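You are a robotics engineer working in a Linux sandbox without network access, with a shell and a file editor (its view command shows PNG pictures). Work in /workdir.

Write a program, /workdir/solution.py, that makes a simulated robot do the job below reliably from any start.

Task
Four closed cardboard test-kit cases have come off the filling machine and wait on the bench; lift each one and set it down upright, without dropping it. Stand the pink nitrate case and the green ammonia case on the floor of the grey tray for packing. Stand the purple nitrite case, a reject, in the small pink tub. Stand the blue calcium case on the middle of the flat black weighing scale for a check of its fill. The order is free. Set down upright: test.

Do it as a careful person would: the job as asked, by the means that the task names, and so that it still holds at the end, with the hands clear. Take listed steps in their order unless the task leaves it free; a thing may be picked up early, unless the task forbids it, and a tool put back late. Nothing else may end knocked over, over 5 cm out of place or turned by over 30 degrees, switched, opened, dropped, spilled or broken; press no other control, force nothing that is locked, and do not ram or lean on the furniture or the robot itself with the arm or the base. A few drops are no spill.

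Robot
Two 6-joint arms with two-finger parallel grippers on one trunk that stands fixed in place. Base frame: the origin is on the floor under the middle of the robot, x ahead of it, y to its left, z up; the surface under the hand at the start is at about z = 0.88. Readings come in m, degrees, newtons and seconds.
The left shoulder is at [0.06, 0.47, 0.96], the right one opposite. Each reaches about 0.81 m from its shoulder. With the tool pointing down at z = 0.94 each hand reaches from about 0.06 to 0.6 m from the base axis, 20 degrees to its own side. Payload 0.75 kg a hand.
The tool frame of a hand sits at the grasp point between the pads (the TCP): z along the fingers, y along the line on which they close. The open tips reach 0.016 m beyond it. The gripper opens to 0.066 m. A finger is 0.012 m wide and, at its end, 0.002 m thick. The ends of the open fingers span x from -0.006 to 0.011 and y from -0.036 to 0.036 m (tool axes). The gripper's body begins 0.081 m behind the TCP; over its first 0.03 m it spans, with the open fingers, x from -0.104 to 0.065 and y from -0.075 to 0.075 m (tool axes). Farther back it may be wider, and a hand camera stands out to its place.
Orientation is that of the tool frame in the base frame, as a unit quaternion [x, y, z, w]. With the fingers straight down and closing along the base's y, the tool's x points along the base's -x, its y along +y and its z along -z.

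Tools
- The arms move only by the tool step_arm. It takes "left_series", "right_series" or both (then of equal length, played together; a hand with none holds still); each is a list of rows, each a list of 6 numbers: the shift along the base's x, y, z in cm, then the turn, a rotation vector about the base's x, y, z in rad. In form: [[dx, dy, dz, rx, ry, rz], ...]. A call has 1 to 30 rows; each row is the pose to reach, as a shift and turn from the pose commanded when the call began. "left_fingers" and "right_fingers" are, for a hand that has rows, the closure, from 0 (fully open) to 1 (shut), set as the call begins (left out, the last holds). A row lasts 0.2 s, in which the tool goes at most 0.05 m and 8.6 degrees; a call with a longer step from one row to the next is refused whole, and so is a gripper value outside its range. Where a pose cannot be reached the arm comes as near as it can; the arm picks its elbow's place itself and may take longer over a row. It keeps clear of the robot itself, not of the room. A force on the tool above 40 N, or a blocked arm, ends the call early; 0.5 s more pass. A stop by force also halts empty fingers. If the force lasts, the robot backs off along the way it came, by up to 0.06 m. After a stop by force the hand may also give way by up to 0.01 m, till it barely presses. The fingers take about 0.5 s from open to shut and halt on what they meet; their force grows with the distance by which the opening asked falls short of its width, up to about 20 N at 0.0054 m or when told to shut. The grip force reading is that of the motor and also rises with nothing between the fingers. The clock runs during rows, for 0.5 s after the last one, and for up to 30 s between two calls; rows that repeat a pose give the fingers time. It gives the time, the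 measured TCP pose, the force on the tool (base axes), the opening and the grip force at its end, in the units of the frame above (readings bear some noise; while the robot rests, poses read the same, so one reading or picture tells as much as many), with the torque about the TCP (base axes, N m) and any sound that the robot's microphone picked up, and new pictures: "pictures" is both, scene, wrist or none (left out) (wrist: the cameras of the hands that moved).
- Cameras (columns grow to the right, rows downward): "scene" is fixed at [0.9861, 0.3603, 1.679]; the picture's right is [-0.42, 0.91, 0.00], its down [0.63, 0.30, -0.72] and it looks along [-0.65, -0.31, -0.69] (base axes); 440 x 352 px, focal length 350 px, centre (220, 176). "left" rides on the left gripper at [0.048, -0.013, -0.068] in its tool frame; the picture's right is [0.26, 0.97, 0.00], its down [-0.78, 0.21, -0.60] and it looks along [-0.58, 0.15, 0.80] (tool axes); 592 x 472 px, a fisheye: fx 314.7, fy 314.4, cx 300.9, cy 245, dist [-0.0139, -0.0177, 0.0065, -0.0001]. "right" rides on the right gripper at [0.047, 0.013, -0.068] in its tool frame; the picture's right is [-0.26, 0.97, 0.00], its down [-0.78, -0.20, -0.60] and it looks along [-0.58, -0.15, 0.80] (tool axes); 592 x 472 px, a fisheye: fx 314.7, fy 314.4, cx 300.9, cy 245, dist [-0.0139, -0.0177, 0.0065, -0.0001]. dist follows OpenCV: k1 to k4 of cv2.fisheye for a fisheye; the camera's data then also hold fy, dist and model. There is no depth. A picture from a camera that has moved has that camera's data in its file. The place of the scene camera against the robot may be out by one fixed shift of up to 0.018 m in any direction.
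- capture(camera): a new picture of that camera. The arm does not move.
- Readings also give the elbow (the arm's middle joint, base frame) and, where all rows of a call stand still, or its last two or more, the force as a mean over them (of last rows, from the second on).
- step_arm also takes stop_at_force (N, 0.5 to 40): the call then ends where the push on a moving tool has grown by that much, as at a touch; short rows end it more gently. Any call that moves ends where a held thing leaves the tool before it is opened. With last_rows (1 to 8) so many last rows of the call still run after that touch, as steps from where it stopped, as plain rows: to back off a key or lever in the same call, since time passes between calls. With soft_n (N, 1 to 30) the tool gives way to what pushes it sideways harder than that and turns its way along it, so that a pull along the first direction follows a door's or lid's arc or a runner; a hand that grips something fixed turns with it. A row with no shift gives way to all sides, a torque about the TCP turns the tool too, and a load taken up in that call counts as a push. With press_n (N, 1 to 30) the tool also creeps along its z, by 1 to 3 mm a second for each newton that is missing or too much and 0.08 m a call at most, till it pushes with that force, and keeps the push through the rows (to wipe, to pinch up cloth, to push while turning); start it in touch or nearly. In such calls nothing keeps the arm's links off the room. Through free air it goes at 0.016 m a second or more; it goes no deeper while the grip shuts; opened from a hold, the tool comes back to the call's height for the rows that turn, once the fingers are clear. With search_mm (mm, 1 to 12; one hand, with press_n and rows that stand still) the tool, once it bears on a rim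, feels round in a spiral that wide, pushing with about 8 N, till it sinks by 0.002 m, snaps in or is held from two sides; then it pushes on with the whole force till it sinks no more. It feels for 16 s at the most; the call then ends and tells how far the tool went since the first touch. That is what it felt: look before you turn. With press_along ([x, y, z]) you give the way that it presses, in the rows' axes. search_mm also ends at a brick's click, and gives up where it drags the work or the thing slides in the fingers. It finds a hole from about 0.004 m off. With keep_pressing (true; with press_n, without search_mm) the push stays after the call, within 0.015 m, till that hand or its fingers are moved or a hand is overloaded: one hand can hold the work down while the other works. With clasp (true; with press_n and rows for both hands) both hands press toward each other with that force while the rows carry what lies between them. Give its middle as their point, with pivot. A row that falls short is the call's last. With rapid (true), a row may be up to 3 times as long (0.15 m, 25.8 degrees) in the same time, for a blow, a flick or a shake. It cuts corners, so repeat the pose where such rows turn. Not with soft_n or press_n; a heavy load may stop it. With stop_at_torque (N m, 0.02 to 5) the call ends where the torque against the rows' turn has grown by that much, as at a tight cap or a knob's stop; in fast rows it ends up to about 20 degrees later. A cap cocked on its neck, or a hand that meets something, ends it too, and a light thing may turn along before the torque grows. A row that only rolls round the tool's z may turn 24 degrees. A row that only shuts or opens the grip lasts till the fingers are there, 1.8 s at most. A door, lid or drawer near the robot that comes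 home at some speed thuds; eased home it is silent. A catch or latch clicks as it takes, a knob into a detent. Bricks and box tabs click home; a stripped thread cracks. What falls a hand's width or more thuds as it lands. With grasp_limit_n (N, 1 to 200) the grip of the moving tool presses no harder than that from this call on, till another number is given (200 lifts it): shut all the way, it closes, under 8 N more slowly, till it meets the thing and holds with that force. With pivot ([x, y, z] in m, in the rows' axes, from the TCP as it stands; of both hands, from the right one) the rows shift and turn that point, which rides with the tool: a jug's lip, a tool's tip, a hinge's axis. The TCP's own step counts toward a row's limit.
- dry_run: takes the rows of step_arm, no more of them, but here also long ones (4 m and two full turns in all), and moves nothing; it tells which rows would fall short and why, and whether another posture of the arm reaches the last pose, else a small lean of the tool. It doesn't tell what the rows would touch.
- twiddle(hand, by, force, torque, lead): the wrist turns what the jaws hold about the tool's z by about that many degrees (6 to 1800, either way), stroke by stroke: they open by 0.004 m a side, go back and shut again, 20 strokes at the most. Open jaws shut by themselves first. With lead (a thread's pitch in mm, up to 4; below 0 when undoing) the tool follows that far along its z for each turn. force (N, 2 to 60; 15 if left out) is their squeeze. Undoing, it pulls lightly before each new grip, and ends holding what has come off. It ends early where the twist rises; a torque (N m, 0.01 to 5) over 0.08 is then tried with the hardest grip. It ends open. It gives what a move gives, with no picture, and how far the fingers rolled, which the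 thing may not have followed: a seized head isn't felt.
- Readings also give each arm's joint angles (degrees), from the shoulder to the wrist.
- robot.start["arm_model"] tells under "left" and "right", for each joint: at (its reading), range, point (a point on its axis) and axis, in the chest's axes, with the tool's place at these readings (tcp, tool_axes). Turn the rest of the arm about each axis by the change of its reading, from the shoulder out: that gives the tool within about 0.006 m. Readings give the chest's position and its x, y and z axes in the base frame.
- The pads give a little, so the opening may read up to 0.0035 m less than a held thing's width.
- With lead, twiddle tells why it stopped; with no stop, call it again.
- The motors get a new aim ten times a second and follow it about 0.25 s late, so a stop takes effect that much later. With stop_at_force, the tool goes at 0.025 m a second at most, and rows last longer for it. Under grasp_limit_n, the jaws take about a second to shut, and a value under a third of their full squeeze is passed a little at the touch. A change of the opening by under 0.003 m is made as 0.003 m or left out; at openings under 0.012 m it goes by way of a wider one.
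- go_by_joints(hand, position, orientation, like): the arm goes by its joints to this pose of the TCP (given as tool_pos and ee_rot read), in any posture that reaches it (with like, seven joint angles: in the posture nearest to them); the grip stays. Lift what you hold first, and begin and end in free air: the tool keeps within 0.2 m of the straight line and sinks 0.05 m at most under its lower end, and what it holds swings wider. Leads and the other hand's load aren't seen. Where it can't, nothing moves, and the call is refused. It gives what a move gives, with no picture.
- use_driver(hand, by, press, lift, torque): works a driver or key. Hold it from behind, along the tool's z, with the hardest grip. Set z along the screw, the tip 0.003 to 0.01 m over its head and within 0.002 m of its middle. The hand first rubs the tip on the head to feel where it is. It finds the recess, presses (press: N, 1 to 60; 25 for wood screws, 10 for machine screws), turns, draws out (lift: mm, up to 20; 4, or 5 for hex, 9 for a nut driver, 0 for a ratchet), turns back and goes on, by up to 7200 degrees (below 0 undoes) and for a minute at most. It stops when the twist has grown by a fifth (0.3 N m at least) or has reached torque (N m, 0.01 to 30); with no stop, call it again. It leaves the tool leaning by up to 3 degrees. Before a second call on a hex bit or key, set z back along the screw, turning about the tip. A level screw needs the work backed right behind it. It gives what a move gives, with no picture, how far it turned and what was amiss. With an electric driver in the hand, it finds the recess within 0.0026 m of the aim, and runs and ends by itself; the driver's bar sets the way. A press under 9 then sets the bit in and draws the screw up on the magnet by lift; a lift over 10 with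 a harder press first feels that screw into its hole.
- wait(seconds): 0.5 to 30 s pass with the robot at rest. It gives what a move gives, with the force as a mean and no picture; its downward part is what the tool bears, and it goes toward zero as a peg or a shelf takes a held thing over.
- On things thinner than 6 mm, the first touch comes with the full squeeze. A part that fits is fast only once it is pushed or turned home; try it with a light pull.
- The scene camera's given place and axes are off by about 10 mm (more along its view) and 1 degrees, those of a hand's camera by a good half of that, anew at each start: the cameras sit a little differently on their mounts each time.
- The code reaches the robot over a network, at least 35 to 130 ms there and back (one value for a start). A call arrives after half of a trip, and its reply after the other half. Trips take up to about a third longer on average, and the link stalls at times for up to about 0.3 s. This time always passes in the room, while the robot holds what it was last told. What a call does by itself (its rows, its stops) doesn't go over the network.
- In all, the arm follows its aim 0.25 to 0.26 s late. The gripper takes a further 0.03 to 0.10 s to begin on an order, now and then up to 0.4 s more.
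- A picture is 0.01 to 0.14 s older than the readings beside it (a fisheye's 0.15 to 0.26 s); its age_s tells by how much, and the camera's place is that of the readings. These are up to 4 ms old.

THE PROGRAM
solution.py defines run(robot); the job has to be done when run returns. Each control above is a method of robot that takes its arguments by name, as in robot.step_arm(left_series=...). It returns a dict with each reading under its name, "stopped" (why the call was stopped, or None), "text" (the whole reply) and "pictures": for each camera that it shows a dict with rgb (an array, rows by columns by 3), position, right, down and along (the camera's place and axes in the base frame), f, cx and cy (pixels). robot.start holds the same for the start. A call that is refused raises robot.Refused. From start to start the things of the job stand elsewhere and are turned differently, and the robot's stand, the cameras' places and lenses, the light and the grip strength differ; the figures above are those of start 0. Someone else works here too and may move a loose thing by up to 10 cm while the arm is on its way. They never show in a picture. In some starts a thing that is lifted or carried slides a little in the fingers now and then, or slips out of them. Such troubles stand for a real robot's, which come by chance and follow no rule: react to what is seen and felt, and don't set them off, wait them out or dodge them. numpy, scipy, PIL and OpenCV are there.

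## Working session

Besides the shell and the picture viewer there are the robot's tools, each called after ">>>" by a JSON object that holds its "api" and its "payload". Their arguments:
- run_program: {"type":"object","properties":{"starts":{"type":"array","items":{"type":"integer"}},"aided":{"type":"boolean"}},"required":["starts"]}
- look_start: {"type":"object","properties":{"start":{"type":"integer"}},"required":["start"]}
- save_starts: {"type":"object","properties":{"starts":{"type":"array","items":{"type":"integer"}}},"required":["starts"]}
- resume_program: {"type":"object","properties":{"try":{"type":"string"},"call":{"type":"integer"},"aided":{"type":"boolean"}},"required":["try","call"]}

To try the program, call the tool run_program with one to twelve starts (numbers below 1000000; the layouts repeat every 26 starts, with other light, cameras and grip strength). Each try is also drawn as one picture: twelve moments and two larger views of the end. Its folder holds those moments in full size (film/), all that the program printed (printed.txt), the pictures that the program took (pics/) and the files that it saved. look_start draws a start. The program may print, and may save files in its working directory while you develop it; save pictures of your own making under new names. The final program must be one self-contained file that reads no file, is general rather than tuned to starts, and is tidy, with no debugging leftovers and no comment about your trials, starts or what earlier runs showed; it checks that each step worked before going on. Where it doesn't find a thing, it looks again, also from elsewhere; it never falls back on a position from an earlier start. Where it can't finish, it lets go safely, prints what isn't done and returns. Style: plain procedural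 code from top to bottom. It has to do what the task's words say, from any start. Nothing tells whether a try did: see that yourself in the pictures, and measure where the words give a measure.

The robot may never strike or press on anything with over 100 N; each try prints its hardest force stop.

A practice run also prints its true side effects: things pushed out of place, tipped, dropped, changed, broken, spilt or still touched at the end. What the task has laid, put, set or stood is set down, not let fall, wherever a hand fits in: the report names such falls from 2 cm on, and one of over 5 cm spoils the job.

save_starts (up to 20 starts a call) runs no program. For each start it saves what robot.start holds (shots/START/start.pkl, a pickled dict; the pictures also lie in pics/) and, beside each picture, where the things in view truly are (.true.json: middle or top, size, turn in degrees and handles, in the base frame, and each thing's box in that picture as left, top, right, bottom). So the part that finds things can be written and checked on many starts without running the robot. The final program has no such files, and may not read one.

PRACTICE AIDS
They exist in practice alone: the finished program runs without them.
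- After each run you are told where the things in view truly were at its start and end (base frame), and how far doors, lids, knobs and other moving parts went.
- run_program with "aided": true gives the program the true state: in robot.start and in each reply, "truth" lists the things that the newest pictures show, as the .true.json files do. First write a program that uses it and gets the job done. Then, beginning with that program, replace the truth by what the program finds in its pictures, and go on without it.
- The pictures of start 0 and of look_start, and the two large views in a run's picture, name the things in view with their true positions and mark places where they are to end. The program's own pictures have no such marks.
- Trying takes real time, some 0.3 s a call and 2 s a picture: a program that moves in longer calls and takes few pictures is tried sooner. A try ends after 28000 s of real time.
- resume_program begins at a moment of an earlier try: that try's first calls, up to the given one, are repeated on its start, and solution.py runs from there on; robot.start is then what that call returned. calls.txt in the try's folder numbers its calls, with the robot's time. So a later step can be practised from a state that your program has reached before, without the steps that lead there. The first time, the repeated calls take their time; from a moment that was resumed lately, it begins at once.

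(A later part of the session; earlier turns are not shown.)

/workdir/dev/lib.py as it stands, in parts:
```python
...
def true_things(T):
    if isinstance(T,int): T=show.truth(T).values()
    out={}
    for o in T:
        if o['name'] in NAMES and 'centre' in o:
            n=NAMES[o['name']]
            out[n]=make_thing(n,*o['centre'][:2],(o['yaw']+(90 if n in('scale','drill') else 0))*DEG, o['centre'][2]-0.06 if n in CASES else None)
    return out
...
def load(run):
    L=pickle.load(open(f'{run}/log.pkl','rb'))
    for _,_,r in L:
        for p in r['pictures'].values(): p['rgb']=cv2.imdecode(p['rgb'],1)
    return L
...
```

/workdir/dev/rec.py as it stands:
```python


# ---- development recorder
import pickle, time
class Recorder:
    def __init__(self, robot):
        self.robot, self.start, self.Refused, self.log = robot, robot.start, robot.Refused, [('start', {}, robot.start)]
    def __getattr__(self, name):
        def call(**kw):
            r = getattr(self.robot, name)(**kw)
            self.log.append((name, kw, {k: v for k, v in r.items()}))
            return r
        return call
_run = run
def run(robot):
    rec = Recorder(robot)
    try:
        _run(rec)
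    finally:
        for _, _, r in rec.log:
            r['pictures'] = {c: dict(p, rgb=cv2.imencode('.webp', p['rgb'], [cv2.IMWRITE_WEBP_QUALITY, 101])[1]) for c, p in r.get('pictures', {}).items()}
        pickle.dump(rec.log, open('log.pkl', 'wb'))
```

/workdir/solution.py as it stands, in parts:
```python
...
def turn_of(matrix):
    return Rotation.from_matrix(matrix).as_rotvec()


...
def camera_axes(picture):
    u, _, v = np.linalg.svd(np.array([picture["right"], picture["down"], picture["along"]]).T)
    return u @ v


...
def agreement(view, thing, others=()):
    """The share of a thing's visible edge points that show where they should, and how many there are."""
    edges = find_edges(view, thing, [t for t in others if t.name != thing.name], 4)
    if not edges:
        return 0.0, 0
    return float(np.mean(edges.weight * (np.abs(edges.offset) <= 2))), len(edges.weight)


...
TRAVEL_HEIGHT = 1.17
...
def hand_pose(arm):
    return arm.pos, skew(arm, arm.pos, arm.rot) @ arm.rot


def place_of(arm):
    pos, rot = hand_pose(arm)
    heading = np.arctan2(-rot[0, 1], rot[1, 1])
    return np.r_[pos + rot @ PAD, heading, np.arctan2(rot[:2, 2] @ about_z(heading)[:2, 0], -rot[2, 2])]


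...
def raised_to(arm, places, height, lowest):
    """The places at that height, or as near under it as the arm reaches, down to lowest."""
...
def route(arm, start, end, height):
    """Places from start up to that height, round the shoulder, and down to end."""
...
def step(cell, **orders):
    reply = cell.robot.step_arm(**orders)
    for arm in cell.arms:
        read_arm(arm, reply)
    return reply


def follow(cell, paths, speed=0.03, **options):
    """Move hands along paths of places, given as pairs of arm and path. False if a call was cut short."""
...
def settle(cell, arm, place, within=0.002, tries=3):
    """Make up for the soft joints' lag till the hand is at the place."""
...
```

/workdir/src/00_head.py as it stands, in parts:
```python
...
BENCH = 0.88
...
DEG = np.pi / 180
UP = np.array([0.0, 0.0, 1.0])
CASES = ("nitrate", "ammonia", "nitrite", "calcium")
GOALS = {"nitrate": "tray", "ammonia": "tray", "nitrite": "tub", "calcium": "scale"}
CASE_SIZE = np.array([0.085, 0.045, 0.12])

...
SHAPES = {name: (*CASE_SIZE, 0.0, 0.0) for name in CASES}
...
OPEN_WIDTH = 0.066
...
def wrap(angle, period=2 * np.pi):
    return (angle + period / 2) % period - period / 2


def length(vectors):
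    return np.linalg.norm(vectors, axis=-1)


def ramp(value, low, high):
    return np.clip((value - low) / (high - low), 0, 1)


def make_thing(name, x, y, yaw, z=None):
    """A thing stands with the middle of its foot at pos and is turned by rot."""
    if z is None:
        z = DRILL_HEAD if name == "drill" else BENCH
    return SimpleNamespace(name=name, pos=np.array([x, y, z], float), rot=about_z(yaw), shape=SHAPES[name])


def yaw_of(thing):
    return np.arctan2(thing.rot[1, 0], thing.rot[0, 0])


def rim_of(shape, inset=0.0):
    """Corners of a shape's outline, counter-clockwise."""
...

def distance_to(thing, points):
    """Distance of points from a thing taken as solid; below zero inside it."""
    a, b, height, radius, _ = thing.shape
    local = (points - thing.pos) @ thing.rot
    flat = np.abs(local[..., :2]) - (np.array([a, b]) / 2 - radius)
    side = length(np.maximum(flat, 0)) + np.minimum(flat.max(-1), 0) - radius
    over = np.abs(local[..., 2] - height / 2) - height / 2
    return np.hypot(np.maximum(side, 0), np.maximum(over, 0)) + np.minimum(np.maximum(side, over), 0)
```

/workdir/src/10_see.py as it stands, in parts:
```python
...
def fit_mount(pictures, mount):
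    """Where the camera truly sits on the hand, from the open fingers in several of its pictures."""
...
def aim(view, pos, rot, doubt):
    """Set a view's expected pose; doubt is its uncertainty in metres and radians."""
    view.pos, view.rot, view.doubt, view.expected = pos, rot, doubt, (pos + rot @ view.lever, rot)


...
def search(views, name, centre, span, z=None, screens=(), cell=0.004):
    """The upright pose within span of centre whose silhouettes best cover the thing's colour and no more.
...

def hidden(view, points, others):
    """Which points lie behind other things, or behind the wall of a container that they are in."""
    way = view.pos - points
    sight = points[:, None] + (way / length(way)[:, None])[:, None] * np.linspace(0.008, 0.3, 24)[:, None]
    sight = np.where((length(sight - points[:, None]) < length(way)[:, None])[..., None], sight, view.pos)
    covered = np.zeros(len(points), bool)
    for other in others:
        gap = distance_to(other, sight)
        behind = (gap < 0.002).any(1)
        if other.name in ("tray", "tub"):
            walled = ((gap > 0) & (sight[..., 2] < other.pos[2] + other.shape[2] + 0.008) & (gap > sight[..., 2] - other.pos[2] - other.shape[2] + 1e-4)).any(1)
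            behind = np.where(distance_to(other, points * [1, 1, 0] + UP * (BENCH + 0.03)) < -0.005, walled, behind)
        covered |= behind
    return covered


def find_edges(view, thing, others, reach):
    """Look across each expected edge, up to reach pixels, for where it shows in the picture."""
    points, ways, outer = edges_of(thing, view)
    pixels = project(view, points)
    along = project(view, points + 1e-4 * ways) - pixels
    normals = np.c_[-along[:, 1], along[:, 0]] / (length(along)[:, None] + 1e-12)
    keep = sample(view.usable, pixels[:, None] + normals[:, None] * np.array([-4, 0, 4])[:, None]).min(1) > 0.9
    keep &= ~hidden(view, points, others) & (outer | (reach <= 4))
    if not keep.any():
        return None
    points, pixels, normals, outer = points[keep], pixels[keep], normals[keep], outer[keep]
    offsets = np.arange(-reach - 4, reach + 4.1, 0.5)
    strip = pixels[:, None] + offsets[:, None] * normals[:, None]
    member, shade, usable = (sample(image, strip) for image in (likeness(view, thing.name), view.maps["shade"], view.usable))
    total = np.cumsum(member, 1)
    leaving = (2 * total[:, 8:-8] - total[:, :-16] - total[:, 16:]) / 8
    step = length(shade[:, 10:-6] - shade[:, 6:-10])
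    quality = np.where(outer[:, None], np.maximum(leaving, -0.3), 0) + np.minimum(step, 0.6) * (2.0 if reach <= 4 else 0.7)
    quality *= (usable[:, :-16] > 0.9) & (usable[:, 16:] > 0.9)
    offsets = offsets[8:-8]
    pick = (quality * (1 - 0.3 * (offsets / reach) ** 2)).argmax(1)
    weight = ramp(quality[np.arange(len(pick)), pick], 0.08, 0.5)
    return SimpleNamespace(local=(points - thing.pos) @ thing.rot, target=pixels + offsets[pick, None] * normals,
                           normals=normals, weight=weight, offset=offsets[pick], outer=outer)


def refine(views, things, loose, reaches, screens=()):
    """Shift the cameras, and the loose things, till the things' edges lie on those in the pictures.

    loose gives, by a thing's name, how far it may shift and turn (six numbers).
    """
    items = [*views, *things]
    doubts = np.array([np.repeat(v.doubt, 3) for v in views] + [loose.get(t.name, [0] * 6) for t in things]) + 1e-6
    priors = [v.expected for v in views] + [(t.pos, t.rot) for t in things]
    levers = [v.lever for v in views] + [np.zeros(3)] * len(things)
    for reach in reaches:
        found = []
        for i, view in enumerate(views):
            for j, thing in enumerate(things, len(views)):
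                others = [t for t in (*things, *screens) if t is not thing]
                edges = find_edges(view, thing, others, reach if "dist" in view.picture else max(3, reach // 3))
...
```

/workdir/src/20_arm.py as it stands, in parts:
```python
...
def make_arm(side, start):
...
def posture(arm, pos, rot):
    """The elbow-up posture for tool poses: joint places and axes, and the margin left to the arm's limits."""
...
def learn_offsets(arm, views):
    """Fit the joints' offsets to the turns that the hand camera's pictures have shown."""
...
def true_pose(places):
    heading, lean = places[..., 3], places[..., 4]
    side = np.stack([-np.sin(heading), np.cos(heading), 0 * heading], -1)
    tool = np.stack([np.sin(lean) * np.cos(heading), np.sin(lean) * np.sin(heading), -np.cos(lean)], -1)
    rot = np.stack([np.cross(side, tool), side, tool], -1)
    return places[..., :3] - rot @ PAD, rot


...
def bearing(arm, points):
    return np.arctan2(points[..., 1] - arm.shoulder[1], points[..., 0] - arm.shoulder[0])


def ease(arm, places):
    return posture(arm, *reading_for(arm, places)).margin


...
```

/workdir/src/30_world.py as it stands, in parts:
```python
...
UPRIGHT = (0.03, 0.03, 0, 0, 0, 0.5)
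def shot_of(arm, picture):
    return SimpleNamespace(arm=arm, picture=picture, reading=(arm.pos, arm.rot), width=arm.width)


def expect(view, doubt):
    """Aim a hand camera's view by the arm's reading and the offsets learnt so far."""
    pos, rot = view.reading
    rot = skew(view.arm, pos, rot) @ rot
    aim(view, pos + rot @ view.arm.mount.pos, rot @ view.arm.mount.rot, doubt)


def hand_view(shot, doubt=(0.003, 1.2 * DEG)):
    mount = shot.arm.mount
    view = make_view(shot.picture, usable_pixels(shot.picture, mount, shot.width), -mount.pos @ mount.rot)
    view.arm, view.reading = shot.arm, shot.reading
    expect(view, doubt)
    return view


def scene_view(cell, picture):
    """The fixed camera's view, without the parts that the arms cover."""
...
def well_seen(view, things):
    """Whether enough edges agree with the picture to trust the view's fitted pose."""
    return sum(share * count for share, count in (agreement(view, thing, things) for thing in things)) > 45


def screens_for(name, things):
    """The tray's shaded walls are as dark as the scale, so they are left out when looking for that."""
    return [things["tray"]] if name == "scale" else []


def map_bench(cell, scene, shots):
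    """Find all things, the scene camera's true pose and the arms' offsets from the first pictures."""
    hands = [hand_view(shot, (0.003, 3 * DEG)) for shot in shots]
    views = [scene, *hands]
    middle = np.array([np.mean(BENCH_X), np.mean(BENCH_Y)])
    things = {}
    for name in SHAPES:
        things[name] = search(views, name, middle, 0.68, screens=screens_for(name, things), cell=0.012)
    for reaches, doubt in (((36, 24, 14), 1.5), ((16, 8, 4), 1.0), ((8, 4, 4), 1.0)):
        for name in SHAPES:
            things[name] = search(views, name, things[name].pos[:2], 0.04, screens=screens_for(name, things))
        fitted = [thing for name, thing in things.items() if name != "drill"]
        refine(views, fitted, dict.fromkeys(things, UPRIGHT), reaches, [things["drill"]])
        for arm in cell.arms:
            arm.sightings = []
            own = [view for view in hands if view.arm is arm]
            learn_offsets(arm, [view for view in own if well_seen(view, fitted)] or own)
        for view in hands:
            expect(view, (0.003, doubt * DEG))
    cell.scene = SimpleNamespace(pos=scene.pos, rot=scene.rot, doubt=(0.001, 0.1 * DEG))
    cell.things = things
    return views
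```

```bash
cd /workdir && python3 - <<'EOF'
p='src/00_head.py'; s=open(p).read()
i=s.index('def distance_to')
s=s[:i]+'''def beside(thing, points):
    """How far points lie outside a thing's outline (below zero within it), and how high above its foot."""
    a, b, height, radius, taper = thing.shape
    local = (points - thing.pos) @ thing.rot
    x, y = np.abs(local[..., 0]) - a / 2 + radius, np.abs(local[..., 1]) - b / 2 + radius
    side = np.hypot(np.maximum(x, 0), np.maximum(y, 0)) + np.minimum(np.maximum(x, y), 0) - radius
    return side + taper * ramp(local[..., 2], height, 0), local[..., 2]


def distance_to(thing, points):
    """Distance of points from a thing, or from a container's wall; below zero inside."""
    side, level = beside(thing, points)
    if thing.name in CONTAINERS:
        side = np.abs(side + 0.002) - 0.002
    over = level - thing.shape[2]
    return np.hypot(np.maximum(side, 0), np.maximum(over, 0)) + np.minimum(np.maximum(side, over), 0)
'''
s=s.replace('CASE_SIZE = np.array','CONTAINERS = ("tray", "tub")\nFLOORS = {"tray": BENCH + 0.003, "tub": BENCH + 0.003, "scale": BENCH + 0.018}\nCASE_SIZE = np.array')
open(p,'w').write(s)

p='src/10_see.py'; s=open(p).read()
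i=s.index('def hidden'); j=s.index('def find_edges')
s=s[:i]+'''def hidden(view, points, others):
    """Which points lie behind other things, or behind the wall of a container that they are in."""
    way = view.pos - points
    sight = points[:, None] + way[:, None] * np.minimum(np.linspace(0.004, 0.3, 28) / length(way)[:, None], 1)[..., None]
    covered = np.zeros(len(points), bool)
    for other in others:
        side, level = beside(other, sight)
        covered |= (np.diff(side < 0.002, axis=1) & (level[:, :-1] < other.shape[2]) & (level[:, 1:] > 0)).any(1)
    return covered


'''+s[j:]
s=s.replace("np.array([np.repeat(v.doubt, 3) for v in views]","np.array([np.repeat(v.doubt, 6 // len(v.doubt)) for v in views]")
open(p,'w').write(s)

p='src/30_world.py'; s=open(p).read()
i=s.index('    things = {}\n    for name in SHAPES')
s=s[:i]+'''    things = {}
    for name in (*CASES, *FLOORS):
        things[name] = search(views, name, middle, 0.68, screens=screens_for(name, things), cell=0.012)
    for reaches, doubt in (((36, 24, 14), 1.5), ((30, 24, 14, 8, 4), 1.0), ((14, 8, 4, 4), 1.0)):
        if reaches[0] > 20:
            for name, thing in things.items():
                things[name] = search(views, name, thing.pos[:2], 0.04, screens=screens_for(name, things))
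        fitted = list(things.values())
        refine(views, fitted, dict.fromkeys(things, UPRIGHT), reaches)
        for arm in cell.arms:
            arm.sightings = []
            own = [view for view in hands if view.arm is arm]
            learn_offsets(arm, [view for view in own if well_seen(view, fitted)] or own)
        for view in hands:
            expect(view, (0.003, doubt * DEG))
    things["drill"] = search(views, "drill", search(views, "drill", middle, 0.68, cell=0.012).pos[:2], 0.04)
    cell.scene = SimpleNamespace(pos=scene.pos, rot=scene.rot, doubt=(0.001, 0.1 * DEG))
    cell.things = things
    return views
'''
open(p,'w').write(s)
EOF
cat > src/40_plan.py <<'EOF'


# ---------------------------------------------------------------- choosing grips and spots
#
# A grip is [lean, depth, shift]: the hand's lean against the case, and how far the pads
# sit under its top and ahead of its middle.

# Balls (x, y, z, radius in the tool frame) that cover a finger, from its inner face, and the hand.
FINGER_BALLS = np.array([[0.005, 0.0, 0.012, 0.005], [0.004, 0.001, 0.0, 0.008],
                         [-0.004, 0.007, -0.02, 0.009], [0.010, 0.007, -0.02, 0.009],
                         [-0.007, 0.012, -0.033, 0.010], [0.016, 0.012, -0.033, 0.010],
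                         [-0.011, 0.016, -0.046, 0.012], [0.021, 0.016, -0.046, 0.012],
                         [-0.015, 0.022, -0.062, 0.014], [0.018, 0.022, -0.062, 0.014]])
HAND_BALLS = np.array([[x, y, -0.086, 0.019] for x in (-0.013, 0.013) for y in np.linspace(-0.06, 0.06, 5)]
                      + [[0.052, y, -0.08, 0.02] for y in (-0.01, 0.01)]
                      + [[x, 0.0, -0.125, 0.035] for x in (-0.085, -0.05, 0.0)] + [[0.0, 0.0, -0.16, 0.038]])
GRIPS = np.array([[lean * DEG, depth, shift] for lean in range(0, 75, 5)
                  for depth in (0.014, 0.02, 0.028) for shift in (-0.022, 0.0, 0.022)])


def obstacles_for(cell, name):
    """All other things; the drill's head stands for the whole drill."""
    drill = cell.things["drill"]
    whole = SimpleNamespace(name="drill", pos=drill.pos * [1, 1, 0] + BENCH * UP, rot=drill.rot, shape=DRILL_BOUNDS)
    return [whole] + [thing for thing in cell.things.values() if thing.name not in (name, "drill")]


def hand_room(arm, places, obstacles, width=OPEN_WIDTH):
    """The least distance of hand and forearm from the obstacles."""
    pos, rot = true_pose(places)
    pose = posture(arm, pos, rot)
    finger = FINGER_BALLS + [0, width / 2, 0, 0]
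    balls = np.vstack([finger, finger * [1, -1, 1, 1], HAND_BALLS])
    centres = np.concatenate([pos[..., None, :] + balls[:, :3] @ np.swapaxes(rot, -1, -2),
                              np.linspace(pose.wrist, pose.elbow, 5, axis=-2)], -2)
    radii = np.r_[balls[:, 3], np.full(5, 0.04)]
    return np.min([(distance_to(thing, centres) - radii).min(-1) for thing in obstacles], 0)


def case_room(spots, obstacles):
    """The least distance from the obstacles of a case that stands at these spots (x, y, z, heading)."""
    rim = rim_of(SHAPES[CASES[0]])
    x, y = np.linspace(rim, np.roll(rim, -1, 0), 4, endpoint=False).reshape(-1, 2).T
    c, s = np.cos(spots[..., 3:]), np.sin(spots[..., 3:])
    points = spots[..., None, :3] + np.stack([c * x - s * y, s * x + c * y, 0 * c * x], -1)
    return np.min([distance_to(thing, points).min(-1) for thing in obstacles], 0)


def place_at(spots, grips):
    """The hand's places for a case that stands at these spots and is held with these grips."""
    x, y, z, heading = np.moveaxis(spots, -1, 0)
    lean, depth, shift = np.moveaxis(grips, -1, 0)
    return np.stack(np.broadcast_arrays(x + shift * np.cos(heading), y + shift * np.sin(heading),
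                                        z + CASE_SIZE[2] - depth, heading, lean), -1)


def lifted(places, rise):
    return places + [0, 0, rise, 0, 0]


def drawn_back(places, rise=0.065):
    """Places from which the open hand comes in along its fingers, or goes out to."""
    back = rise * np.tan(np.clip(places[..., 4], 0, 45 * DEG))
    return places + np.stack([-back * np.cos(places[..., 3]), -back * np.sin(places[..., 3]), rise + 0 * back, 0 * back, 0 * back], -1)


def strain(room, comfort):
    """A cost that is one where there is just that much room, and endless where there is hardly any."""
    return np.where(room > comfort / 4, (comfort / np.maximum(room, 1e-6)) ** 2, np.inf)


def visit_cost(arm, places, obstacles, rise):
    """How hard it is to come to these places with the open hand, and to lift a case from them by rise."""
    out = drawn_back(places)
    margin = np.minimum.reduce([ease(arm, places), ease(arm, out), ease(arm, lifted(places, rise)) + 0.004])
    cost = 0.5 * strain(margin, 0.008)
    able = np.isfinite(cost)
    cost[able] += strain(np.minimum(hand_room(arm, places[able], obstacles),
                                    hand_room(arm, (2 * places + out)[able] / 3, obstacles)), 0.014)
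    return cost


def grip_cost(grips):
    lean, depth, shift = grips.T
    return ((lean - 20 * DEG) / (45 * DEG)) ** 2 + ((0.028 - depth) / 0.012) ** 2 + (shift / 0.025) ** 2


def middle_of(goal):
    """The middle of a container, or of the scale's pan, which ends short of the display on the far side."""
    ahead = goal.rot[:2, 0] * np.sign(goal.rot[0, 0])
    return goal.pos[:2] - (PAN_OFFSET * ahead if goal.name == "scale" else 0)


def goal_spots(cell, name):
    """Spots where the case may end, and their costs. In the tray each case keeps to one half."""
    goal = cell.things[GOALS[name]]
    offsets = {"tray": [(u, v) for u in (-0.075, -0.06, 0.06, 0.075) for v in (-0.02, 0.0, 0.02)]}.get(goal.name, [(0.0, 0.0)])
    points = middle_of(goal) + np.array(offsets) @ goal.rot[:2, :2].T
    spots = np.array([[*point, FLOORS[goal.name], yaw_of(goal) + angle * DEG] for point in points for angle in range(0, 360, 10)])
    others = [thing for thing in obstacles_for(cell, name) if thing.name != "scale"]
    return spots, strain(case_room(spots, others), 0.02)


def put_costs(cell, arm, name, grips, spots, spot_costs):
    """For each grip and spot, the cost of standing the case there."""
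    useful = np.isfinite(spot_costs) & (np.abs(wrap(spots[:, 3] - bearing(arm, spots))) < 115 * DEG)
    rise = 0.02 if spots[0, 2] > FLOORS["tray"] else 0.11
    costs = np.full((len(grips), len(spots)), np.inf)
    costs[:, useful] = spot_costs[useful] + visit_cost(arm, place_at(spots[useful], grips[:, None]), obstacles_for(cell, name), rise)
    return costs


def pick_costs(cell, arm, name, spots):
    """For each grip and spot, the cost of taking the case from there."""
    return grip_cost(GRIPS)[:, None] + visit_cost(arm, place_at(spots, GRIPS[:, None]), obstacles_for(cell, name), 0.11)


def direct_plan(cell, arm, name):
    """The easiest way for this arm to take the case straight to its goal."""
    case = cell.things[name]
    starts = np.array([[*case.pos, yaw_of(case) + flip] for flip in (0, np.pi)])
    picks = pick_costs(cell, arm, name, starts)
    able = np.isfinite(picks).any(1)
    if not able.any():
        return None
    spots, spot_costs = goal_spots(cell, name)
    puts = put_costs(cell, arm, name, GRIPS[able], spots, spot_costs)
    costs = picks[able].min(1) + puts.min(1)
    best = costs.argmin()
    return SimpleNamespace(name=name, arm=arm, cost=costs[best], grip=GRIPS[able][best],
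                           start=starts[picks[able][best].argmin()], end=spots[puts[best].argmin()])
EOF
sed -i 's/^DRILL_HEAD = .*/DRILL_HEAD = BENCH + 0.18\nDRILL_BOUNDS = (0.22, 0.085, 0.235, 0.03, 0.0)\nPAN_OFFSET = 0.018/' src/00_head.py
cat > dev/p1.py <<'EOF'
from lib import *
def cell_for(s):
    st=pickle.load(open(f'shots/{s}/start.pkl','rb'))
    cell=SimpleNamespace(arms=[make_arm(a,st) for a in('left','right')],things=true_things(s))
    if 'drill' not in cell.things: cell.things['drill']=make_thing('drill',cell.things['scale'].pos[0]-.012,cell.things['scale'].pos[1]+.294,75*DEG)
    return cell
if __name__=='__main__':
  for s in range(26):
    cell=cell_for(s); t0=time.time()
    if len(cell.things)<8: print(s,'missing',set(SHAPES)-set(cell.things)); continue
    todo=list(CASES); out=[]
    while todo:
        plans=[p for n in todo for a in cell.arms for p in [direct_plan(cell,a,n)] if p]
        if not plans: out.append('NONE '+str(todo)); break
        p=min(plans,key=lambda p:p.cost); todo.remove(p.name)
        out.append(f"{p.name[:7]}/{p.arm.side[0]} {p.cost:.1f} [{p.grip[0]/DEG:.0f},{p.grip[1]*1e3:.0f},{p.grip[2]*1e3:.0f}] sw{wrap(p.start[3]-bearing(p.arm,p.start))/DEG:.0f}>{wrap(p.end[3]-bearing(p.arm,p.end))/DEG:.0f}")
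        cell.things[p.name]=make_thing(p.name,p.end[0],p.end[1],p.end[3],p.end[2])
    print(s,' | '.join(out),f'{time.time()-t0:.0f}s')
EOF
python3 dev/p1.py
```

```text
0 nitrate/r 0.5 [20,28,0] sw79>-58 | ammonia/l 0.5 [25,28,0] sw33>44 | nitrite/l 0.7 [20,28,0] sw-98>14 | calcium/r 1.0 [55,28,0] sw63>0 2s
1 ammonia/l 0.5 [25,28,0] sw0>50 | nitrite/l 0.6 [25,28,0] sw-51>27 | nitrate/r 1.0 [25,28,0] sw-121>-50 | calcium/r 1.3 [60,28,0] sw19>20 1s
2 nitrate/r 0.5 [20,28,0] sw-42>-55 | ammonia/l 0.6 [15,28,0] sw-36>57 | nitrite/l 0.6 [20,28,0] sw-77>18 | calcium/r 0.8 [55,28,0] sw-43>0 1s
3 nitrate/r 0.6 [15,28,0] sw-131>-40 | ammonia/l 0.8 [25,28,0] sw21>-26 | nitrite/l 1.0 [35,28,0] sw67>-44 | calcium/r 1.5 [40,28,-22] sw-6>3 1s
4 ammonia/l 0.5 [20,28,0] sw-31>-31 | nitrite/l 0.6 [20,28,0] sw-37>22 | nitrate/r 1.6 [40,20,0] sw-25>14 | calcium/r 8.5 [65,14,0] sw-83>7 1s
5 nitrate/r 0.4 [20,28,0] sw-14>-58 | nitrite/l 0.7 [20,28,0] sw-11>35 | ammonia/l 0.8 [25,28,0] sw-2>25 | calcium/r 2.0 [45,20,0] sw-71>3 1s
6 nitrate/r 0.5 [20,28,0] sw-24>-42 | nitrite/l 0.6 [20,28,0] sw15>27 | ammonia/l 1.3 [30,28,0] sw-24>-23 | calcium/r 1.7 [40,28,-22] sw1>3 1s
7 nitrate/r 0.5 [20,28,0] sw85>-48 | nitrite/l 0.7 [20,28,0] sw6>35 | ammonia/l 0.8 [25,28,0] sw86>-26 | calcium/r 1.3 [40,28,-22] sw10>3 2s
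8 nitrate/r 0.4 [20,28,0] sw-53>-45 | nitrite/l 0.8 [20,28,0] sw17>32 | calcium/r 1.3 [60,28,0] sw-71>16 | ammonia/l 1.3 [35,28,0] sw-44>21 2s
9 nitrate/r 0.5 [20,28,0] sw-81>-53 | nitrite/l 0.7 [20,28,0] sw-31>-64 | ammonia/l 0.5 [25,28,0] sw-34>49 | calcium/r 1.7 [65,28,0] sw-13>20 1s
10 nitrate/r 0.5 [25,28,0] sw-61>-50 | nitrite/l 0.6 [20,28,0] sw-6>-61 | ammonia/l 0.7 [25,28,0] sw-47>50 | calcium/r 2.8 [50,20,-22] sw-25>10 2s
11 nitrate/r 0.5 [25,28,0] sw-15>-50 | nitrite/l 0.7 [20,28,0] sw-51>23 | ammonia/l 0.9 [25,28,0] sw55>50 | calcium/r 1.1 [55,28,0] sw69>10 2s
12 nitrate/r 0.5 [25,28,0] sw39>-50 | ammonia/l 0.5 [25,28,0] sw-86>50 | nitrite/l 0.7 [20,28,0] sw61>19 | calcium/r 1.2 [55,28,0] sw-84>10 2s
13 nitrate/r 0.5 [25,28,0] sw24>-50 | ammonia/l 0.7 [20,28,0] sw131>40 | nitrite/l 0.6 [20,28,0] sw48>20 | calcium/r 1.4 [55,28,0] sw21>10 1s
14 nitrate/r 0.5 [20,28,0] sw73>27 | nitrite/l 0.7 [20,28,0] sw32>41 | ammonia/l 1.0 [35,28,0] sw27>-17 | calcium/r 1.5 [55,28,0] sw-51>10 2s
15 calcium/r 0.5 [40,28,0] sw90>7 | nitrate/r 0.4 [20,28,0] sw67>-46 | nitrite/l 0.7 [20,28,0] sw63>-55 | ammonia/l 1.3 [35,28,0] sw-17>17 3s
16 nitrate/r 0.6 [25,28,0] sw60>-50 | ammonia/l 0.7 [20,28,0] sw-36>40 | nitrite/l 0.6 [20,28,0] sw1>33 | calcium/r 1.1 [55,28,0] sw65>10 1s
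17 nitrate/r 0.4 [20,28,0] sw-68>-36 | nitrite/l 0.7 [25,28,0] sw-5>-78 | ammonia/l 1.4 [35,28,0] sw-19>17 | calcium/r 6.2 [50,14,-22] sw-40>-4 1s
18 nitrate/r 0.5 [20,28,0] sw15>-53 | ammonia/l 0.6 [20,28,0] sw1>55 | nitrite/l 0.6 [20,28,0] sw-68>31 | calcium/r 6.7 [45,28,-22] sw-3>0 1s
19 nitrate/r 0.5 [25,28,0] sw5>-50 | ammonia/l 0.6 [20,28,0] sw16>40 | nitrite/l 0.6 [20,28,0] sw29>29 | calcium/r 1.3 [55,28,0] sw-86>10 1s
20 nitrate/r 0.6 [10,28,0] sw55>-47 | nitrite/l 0.6 [20,28,0] sw-73>33 | ammonia/l 0.7 [30,28,0] sw-6>34 | calcium/r 1.5 [45,28,0] sw-9>3 1s
21 nitrate/r 0.7 [25,28,0] sw-116>-50 | calcium/r 1.8 [65,28,0] sw-37>7 | ammonia/l 1.8 [10,20,0] sw10>44 | nitrite/l 0.7 [20,28,0] sw11>-75 1s
22 nitrite/l 0.7 [20,28,0] sw-62>88 | ammonia/l 0.8 [25,28,0] sw-44>50 | nitrate/r 1.7 [25,28,-22] sw-28>-50 | calcium/r 1.4 [60,28,0] sw-17>20 2s
23 nitrate/r 0.5 [20,28,0] sw-31>-47 | nitrite/l 0.7 [20,28,0] sw-98>40 | calcium/r 0.7 [50,28,0] sw77>13 | ammonia/l 0.8 [30,28,0] sw-4>34 1s
24 nitrite/l 0.6 [20,28,0] sw-11>25 | ammonia/l 0.7 [30,28,0] sw21>32 | calcium/r 1.7 [50,28,-22] sw71>10 | nitrate/r 2.8 [20,28,-22] sw-29>-53 3s
25 nitrate/r 0.4 [20,28,0] sw7>-36 | ammonia/l 0.6 [20,28,0] sw-48>60 | nitrite/l 0.6 [20,28,0] sw-43>21 | calcium/r 6.9 [45,28,-22] sw1>0 1s
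```

```bash
cd /workdir && ls -la src dev && wc -l src/*.py && cat runs/004_start4/calls.txt | head -20 && python3 - <<'EOF'
import pickle
L=pickle.load(open('runs/004_start4/log.pkl','rb'))
print(L[1][2]['text'][:1500]); print([k for k in L[1][2]])
EOF
```

```text
dev:
total 64
drwxr-xr-x 2 agent agent 4096 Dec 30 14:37 .
drwxr-xr-x 9 agent agent 4096 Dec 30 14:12 ..
-rw-r--r-- 1 agent agent 1280 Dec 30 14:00 base.py
-rw-r--r-- 1 agent agent 1048 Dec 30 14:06 cam.py
-rw-r--r-- 1 agent agent 1495 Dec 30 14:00 e1.py
-rw-r--r-- 1 agent agent  671 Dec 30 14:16 e2.py
-rw-r--r-- 1 agent agent 3772 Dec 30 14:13 fingerfit.py
-rw-r--r-- 1 agent agent 1720 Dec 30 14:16 lib.py
-rw-r--r-- 1 agent agent 1135 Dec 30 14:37 p1.py
-rw-r--r-- 1 agent agent  767 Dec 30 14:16 rec.py
-rw-r--r-- 1 agent agent 1464 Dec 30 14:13 show.py
-rw-r--r-- 1 agent agent 1152 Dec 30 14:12 t1.py
-rw-r--r-- 1 agent agent 1442 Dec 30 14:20 t2.py
-rw-r--r-- 1 agent agent  494 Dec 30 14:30 t3.py
-rw-r--r-- 1 agent agent  181 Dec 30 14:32 t4.py
-rw-r--r-- 1 agent agent 1793 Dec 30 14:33 t5.py

src:
total 52
drwxr-xr-x 2 agent agent  4096 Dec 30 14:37 .
drwxr-xr-x 9 agent agent  4096 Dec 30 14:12 ..
-rw-r--r-- 1 agent agent  3991 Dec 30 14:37 00_head.py
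-rw-r--r-- 1 agent agent 17051 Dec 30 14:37 10_see.py
-rw-r--r-- 1 agent agent  7875 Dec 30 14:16 20_arm.py
-rw-r--r-- 1 agent agent  3510 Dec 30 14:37 30_world.py
-rw-r--r-- 1 agent agent  6792 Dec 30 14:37 40_plan.py
  106 src/00_head.py
  308 src/10_see.py
  170 src/20_arm.py
   77 src/30_world.py
  131 src/40_plan.py
  792 total
1 3.8 s step_arm
2 4.5 s step_arm
3 6.7 s step_arm
4 7.5 s step_arm
5 10.5 s step_arm
6 11.2 s step_arm
7 14.0 s step_arm
8 14.8 s step_arm
9 19.7 s step_arm
10 20.5 s step_arm
clock: 3.8
left_tool_pos: [0.2483, 0.3567, 1.1989]
left_ee_rot: [0.103, 0.995, -0.003, -0.001]
left_wrist_force: [6.7, -5.8, 5.9]
left_ft_torque: [-0.2, -0.3, 0.06]
left_width: 0.0661
left_gripper_force: 0.0
left_joint angles: [30.6, -20.1, 0.0, 83.1, 0.5, 117.1, 19.0]
left_elbow: [0.019, 0.494, 1.2621]
right_tool_pos: [0.2483, -0.3566, 1.2043]
right_ee_rot: [-0.104, 0.995, 0.008, -0.001]
right_wrist_force: [8.1, 6.7, 11.2]
right_ft_torque: [0.24, -0.29, -0.01]
right_width: 0.0661
right_gripper_force: 0.1
right_joint angles: [30.3, -19.8, 0.0, 81.6, 0.9, 118.0, 18.8]
right_elbow: [0.0211, -0.4932, 1.2621]
left joints allow a turn about the tool's z of: [190.0, -150.0]
right joints allow a turn about the tool's z of: [150.0, -190.0]
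chest position: [-0.0001, -0.0001, 0.96]
chest axes: [[1.0, 0.0, 0.0], [0.0, 1.0, 0.0], [0.0, 0.0, 1.0]]
['stopped', 'text', 'clock', 'left_tool_pos', 'left_ee_rot', 'left_wrist_force', 'left_ft_torque', 'left_width', 'left_gripper_force', 'left_joint angles', 'left_elbow', 'right_tool_pos', 'right_ee_rot', 'right_wrist_force', 'right_ft_torque', 'right_width', 'right_gripper_force', 'right_joint angles', 'right_elbow', "left joints allow a turn about the tool's z of", "right joints allow a turn about the tool's z of", 'chest position', 'chest axes', 'pictures']
```

```bash
cd /workdir && cat >> src/30_world.py <<'EOF'


def look(cell, arms, pictures="both"):
    """Views from these hands as they stand, followed by the scene camera's."""
    reply = step(cell, **{arm.side + "_series": [[0.0] * 6] for arm in arms}, pictures=pictures)
    views = [hand_view(shot_of(arm, reply["pictures"][arm.side])) for arm in arms]
    return views + [scene_view(cell, reply["pictures"]["scene"])] if pictures == "both" else views


def pinned(view):
    copy = SimpleNamespace(**vars(view))
    aim(copy, view.pos, view.rot, (0, 0))
    return copy


def support(views, thing, others):
    """How many of a thing's edge points show where they should, and how many ought to."""
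    shares, counts = np.array([agreement(view, thing, others) for view in views]).T
    return shares @ counts, counts.sum()


def review(cell, views, held=None):
    """Bring the map up to date with new views; gives the names of the things that have been moved."""
    things = cell.things
    names = [name for name in things if name not in ("drill", held)]
    screens = [thing for name, thing in things.items() if name not in names]
    slack = dict.fromkeys(names, (0.002, 0.002, 0, 0, 0, 2 * DEG))
    refine(views, [things[name] for name in names], slack, (20, 10, 4), screens)
    fixed, moved = [pinned(view) for view in views], []
    for name in names:
        old, others = things[name], [thing for thing in things.values() if thing.name != name]
        shown, due = support(views, old, others)
        if due < 10 or shown > 0.55 * due:
            continue
        new = search(views, name, old.pos[:2], 0.13, old.pos[2], screens_for(name, things), 0.006)
        refine(fixed, [new], {name: UPRIGHT}, (24, 14, 8, 4), others)
        new_shown, new_due = support(views, new, others)
        print("review", name, round(shown), due, "->", round(new_shown), new_due, np.round(new.pos - old.pos, 3))
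        if new_shown > max(1.3 * shown, 0.4 * new_due, 10):
            things[name] = new
            if length(new.pos - old.pos) > 0.01 or abs(wrap(yaw_of(new) - yaw_of(old), np.pi)) > 8 * DEG:
                moved.append(name)
    refine(views, [things[name] for name in names], slack, (8, 4), screens)
    return moved
EOF
cat > dev/e3.py <<'EOF'


LOOKS = np.array([(0.37, 0.33, 1.17, -25, 0), (0.42, 0.13, 1.16, -42, 28), (0.27, 0.14, 1.17, -65, 5),
                  (0.22, 0.22, 1.18, 15, 0), (0.24, 0.36, 1.19, -12, 0)]) * [1, 1, 1, DEG, DEG]
CARRY_HEIGHT = 1.125


def mirrored(arm, place):
    return place * [1, arm.sign, 1, arm.sign, 1]


def go(cell, arm, place, height=TRAVEL_HEIGHT, speed=0.03):
    return follow(cell, [(arm, route(arm, place_of(arm), place, height))], speed)


def survey(cell):
    shots = [shot_of(arm, cell.robot.start["pictures"][arm.side]) for arm in cell.arms]
    for place in LOOKS:
        follow(cell, [(arm, route(arm, place_of(arm), mirrored(arm, place), TRAVEL_HEIGHT)) for arm in cell.arms])
        reply = step(cell, left_series=[[0.0] * 6], right_series=[[0.0] * 6], pictures="wrist")
        shots += [shot_of(arm, reply["pictures"][arm.side]) for arm in cell.arms]
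    for arm in cell.arms:
        arm.mount = fit_mount([shot.picture for shot in shots if shot.arm is arm], arm.mount)
    map_bench(cell, scene_view(cell, cell.robot.capture(camera="scene")["pictures"]["scene"]), shots)


def snap(cell, arm, tag, pictures="wrist"):
    cell.robot.log.append(("tag", dict(tag=tag, side=arm.side, things=pickle.loads(pickle.dumps(cell.things)), offsets=arm.offsets.copy(), mount=arm.mount, scene=cell.scene, plan=getattr(cell, "plan", None)), {}))
    return look(cell, [arm], pictures)


def run(robot):
    cell = SimpleNamespace(robot=robot, arms=[make_arm(s, robot.start) for s in ("left", "right")])
    p = robot.start["pictures"]["scene"]
    cell.scene = SimpleNamespace(pos=p["position"], rot=camera_axes(p), doubt=(0.015, DEG))
    survey(cell)
    todo = list(CASES)
    limits = dict(nitrate=200, ammonia=12, nitrite=7, calcium=200)
    for attempt in range(8):
        if not todo:
            break
        plans = [p for n in todo for a in cell.arms for p in [direct_plan(cell, a, n)] if p and np.isfinite(p.cost)]
        plan = min(plans, key=lambda p: p.cost - (1.5 if p.name == "calcium" else 0))
        arm, name = plan.arm, plan.name
        cell.plan = dict(name=name, grip=plan.grip, start=plan.start, end=plan.end)
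        print(name, arm.side, round(plan.cost, 1), plan.grip, plan.start, plan.end)
        for other in cell.arms:
            if other is not arm and length(place_of(other)[:3] - mirrored(other, LOOKS[-1])[:3]) > 0.03:
                go(cell, other, mirrored(other, LOOKS[-1]))
        grasp = place_at(plan.start, plan.grip)
        go(cell, arm, drawn_back(grasp))
        settle(cell, arm, drawn_back(grasp))
        views = snap(cell, arm, "pre", "both")
        moved = review(cell, views)
        if moved:
            print("moved", moved)
            continue
        view, case = views[0], cell.things[name]
        seen_rot = view.rot @ arm.mount.rot.T
        seen_pos = view.pos - seen_rot @ arm.mount.pos
        pos, rot = hand_pose(arm)
        grasp = place_at(np.r_[case.pos, plan.start[3] + wrap(yaw_of(case) - plan.start[3], np.pi)], plan.grip)
        grasp[:3] = pos + rot @ seen_rot.T @ (grasp[:3] - seen_pos)
        grasp[3] += turn_of(rot @ seen_rot.T)[2]
        print(" corrected", np.round(grasp - place_at(plan.start, plan.grip), 4), np.round(turn_of(rot @ seen_rot.T) / DEG, 1))
        for goal in (drawn_back(grasp, 0.04), grasp):
            follow(cell, [(arm, [place_of(arm), goal])], 0.012)
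            print(" err", np.round((place_of(arm) - goal) * 1000), round(1000 * settle(cell, arm, goal), 1))
        snap(cell, arm, "around")
        r = step(cell, **{arm.side + "_series": [[0.0] * 6] * 4, arm.side + "_fingers": 1.0}, grasp_limit_n=limits[name])
        print(" closed", arm.width, r[arm.side + "_gripper_force"], arm.force)
        snap(cell, arm, "closed")
        ok = follow(cell, [(arm, [place_of(arm), lifted(grasp, 0.03)])], 0.01)
        print(" lifted", ok, arm.width, arm.force, np.round((place_of(arm) - lifted(grasp, 0.03)) * 1000))
        snap(cell, arm, "lifted")
        end = place_at(plan.end, plan.grip)
        hover = raised_to(arm, end, CARRY_HEIGHT if name != "calcium" else end[2] + 0.04, end[2] + 0.02)
        ok = go(cell, arm, hover, CARRY_HEIGHT, 0.025)
        print(" carried", ok, arm.width, arm.force, np.round((place_of(arm) - hover) * 1000))
        todo.remove(name)
        if arm.width < 0.03:
            snap(cell, arm, "lost", "both")
            step(cell, **{arm.side + "_series": [[0.0] * 6] * 4, arm.side + "_fingers": 0.0})
            go(cell, arm, mirrored(arm, LOOKS[-1]))
            continue
        settle(cell, arm, hover)
        snap(cell, arm, "hover", "both")
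        follow(cell, [(arm, [place_of(arm), lifted(end, 0.018)])], 0.015)
        print(" err", np.round((place_of(arm) - lifted(end, 0.018)) * 1000), round(1000 * settle(cell, arm, lifted(end, 0.018)), 1))
        snap(cell, arm, "low")
        log = []
        for k in range(9):
            r = step(cell, **{arm.side + "_series": [[0, 0, -0.2, 0, 0, 0], [0, 0, -0.4, 0, 0, 0], [0, 0, -0.4, 0, 0, 0]]})
            log.append((round((place_of(arm) - end)[2] * 1000, 1), round(arm.force[2], 1)))
        print(" down", " ".join(f"{a}/{b}" for a, b in log), np.round((place_of(arm) - end) * 1000))
        snap(cell, arm, "down")
        step(cell, **{arm.side + "_series": [[0, 0, 0.5, 0, 0, 0], [0, 0, 1.0, 0, 0, 0], [0, 0, 1.0, 0, 0, 0]]})
        print(" eased", np.round((place_of(arm) - end) * 1000), arm.force)
        step(cell, **{arm.side + "_series": [[0.0] * 6] * 4, arm.side + "_fingers": 0.0})
        print(" opened", np.round((place_of(arm) - end) * 1000), arm.force)
        cell.things[name] = make_thing(name, *plan.end[[0, 1, 3, 2]])
        snap(cell, arm, "opened")
        follow(cell, [(arm, [place_of(arm), drawn_back(end)])], 0.012)
        snap(cell, arm, "back", "both")
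    follow(cell, [(arm, route(arm, place_of(arm), mirrored(arm, LOOKS[-1]), TRAVEL_HEIGHT)) for arm in cell.arms])
    look(cell, cell.arms)
    print(".\n.\n.\n.\n.\n.")
EOF
cat src/*.py dev/e3.py dev/rec.py > solution.py && python3 -c "import solution"
```

```text
(no output)
```

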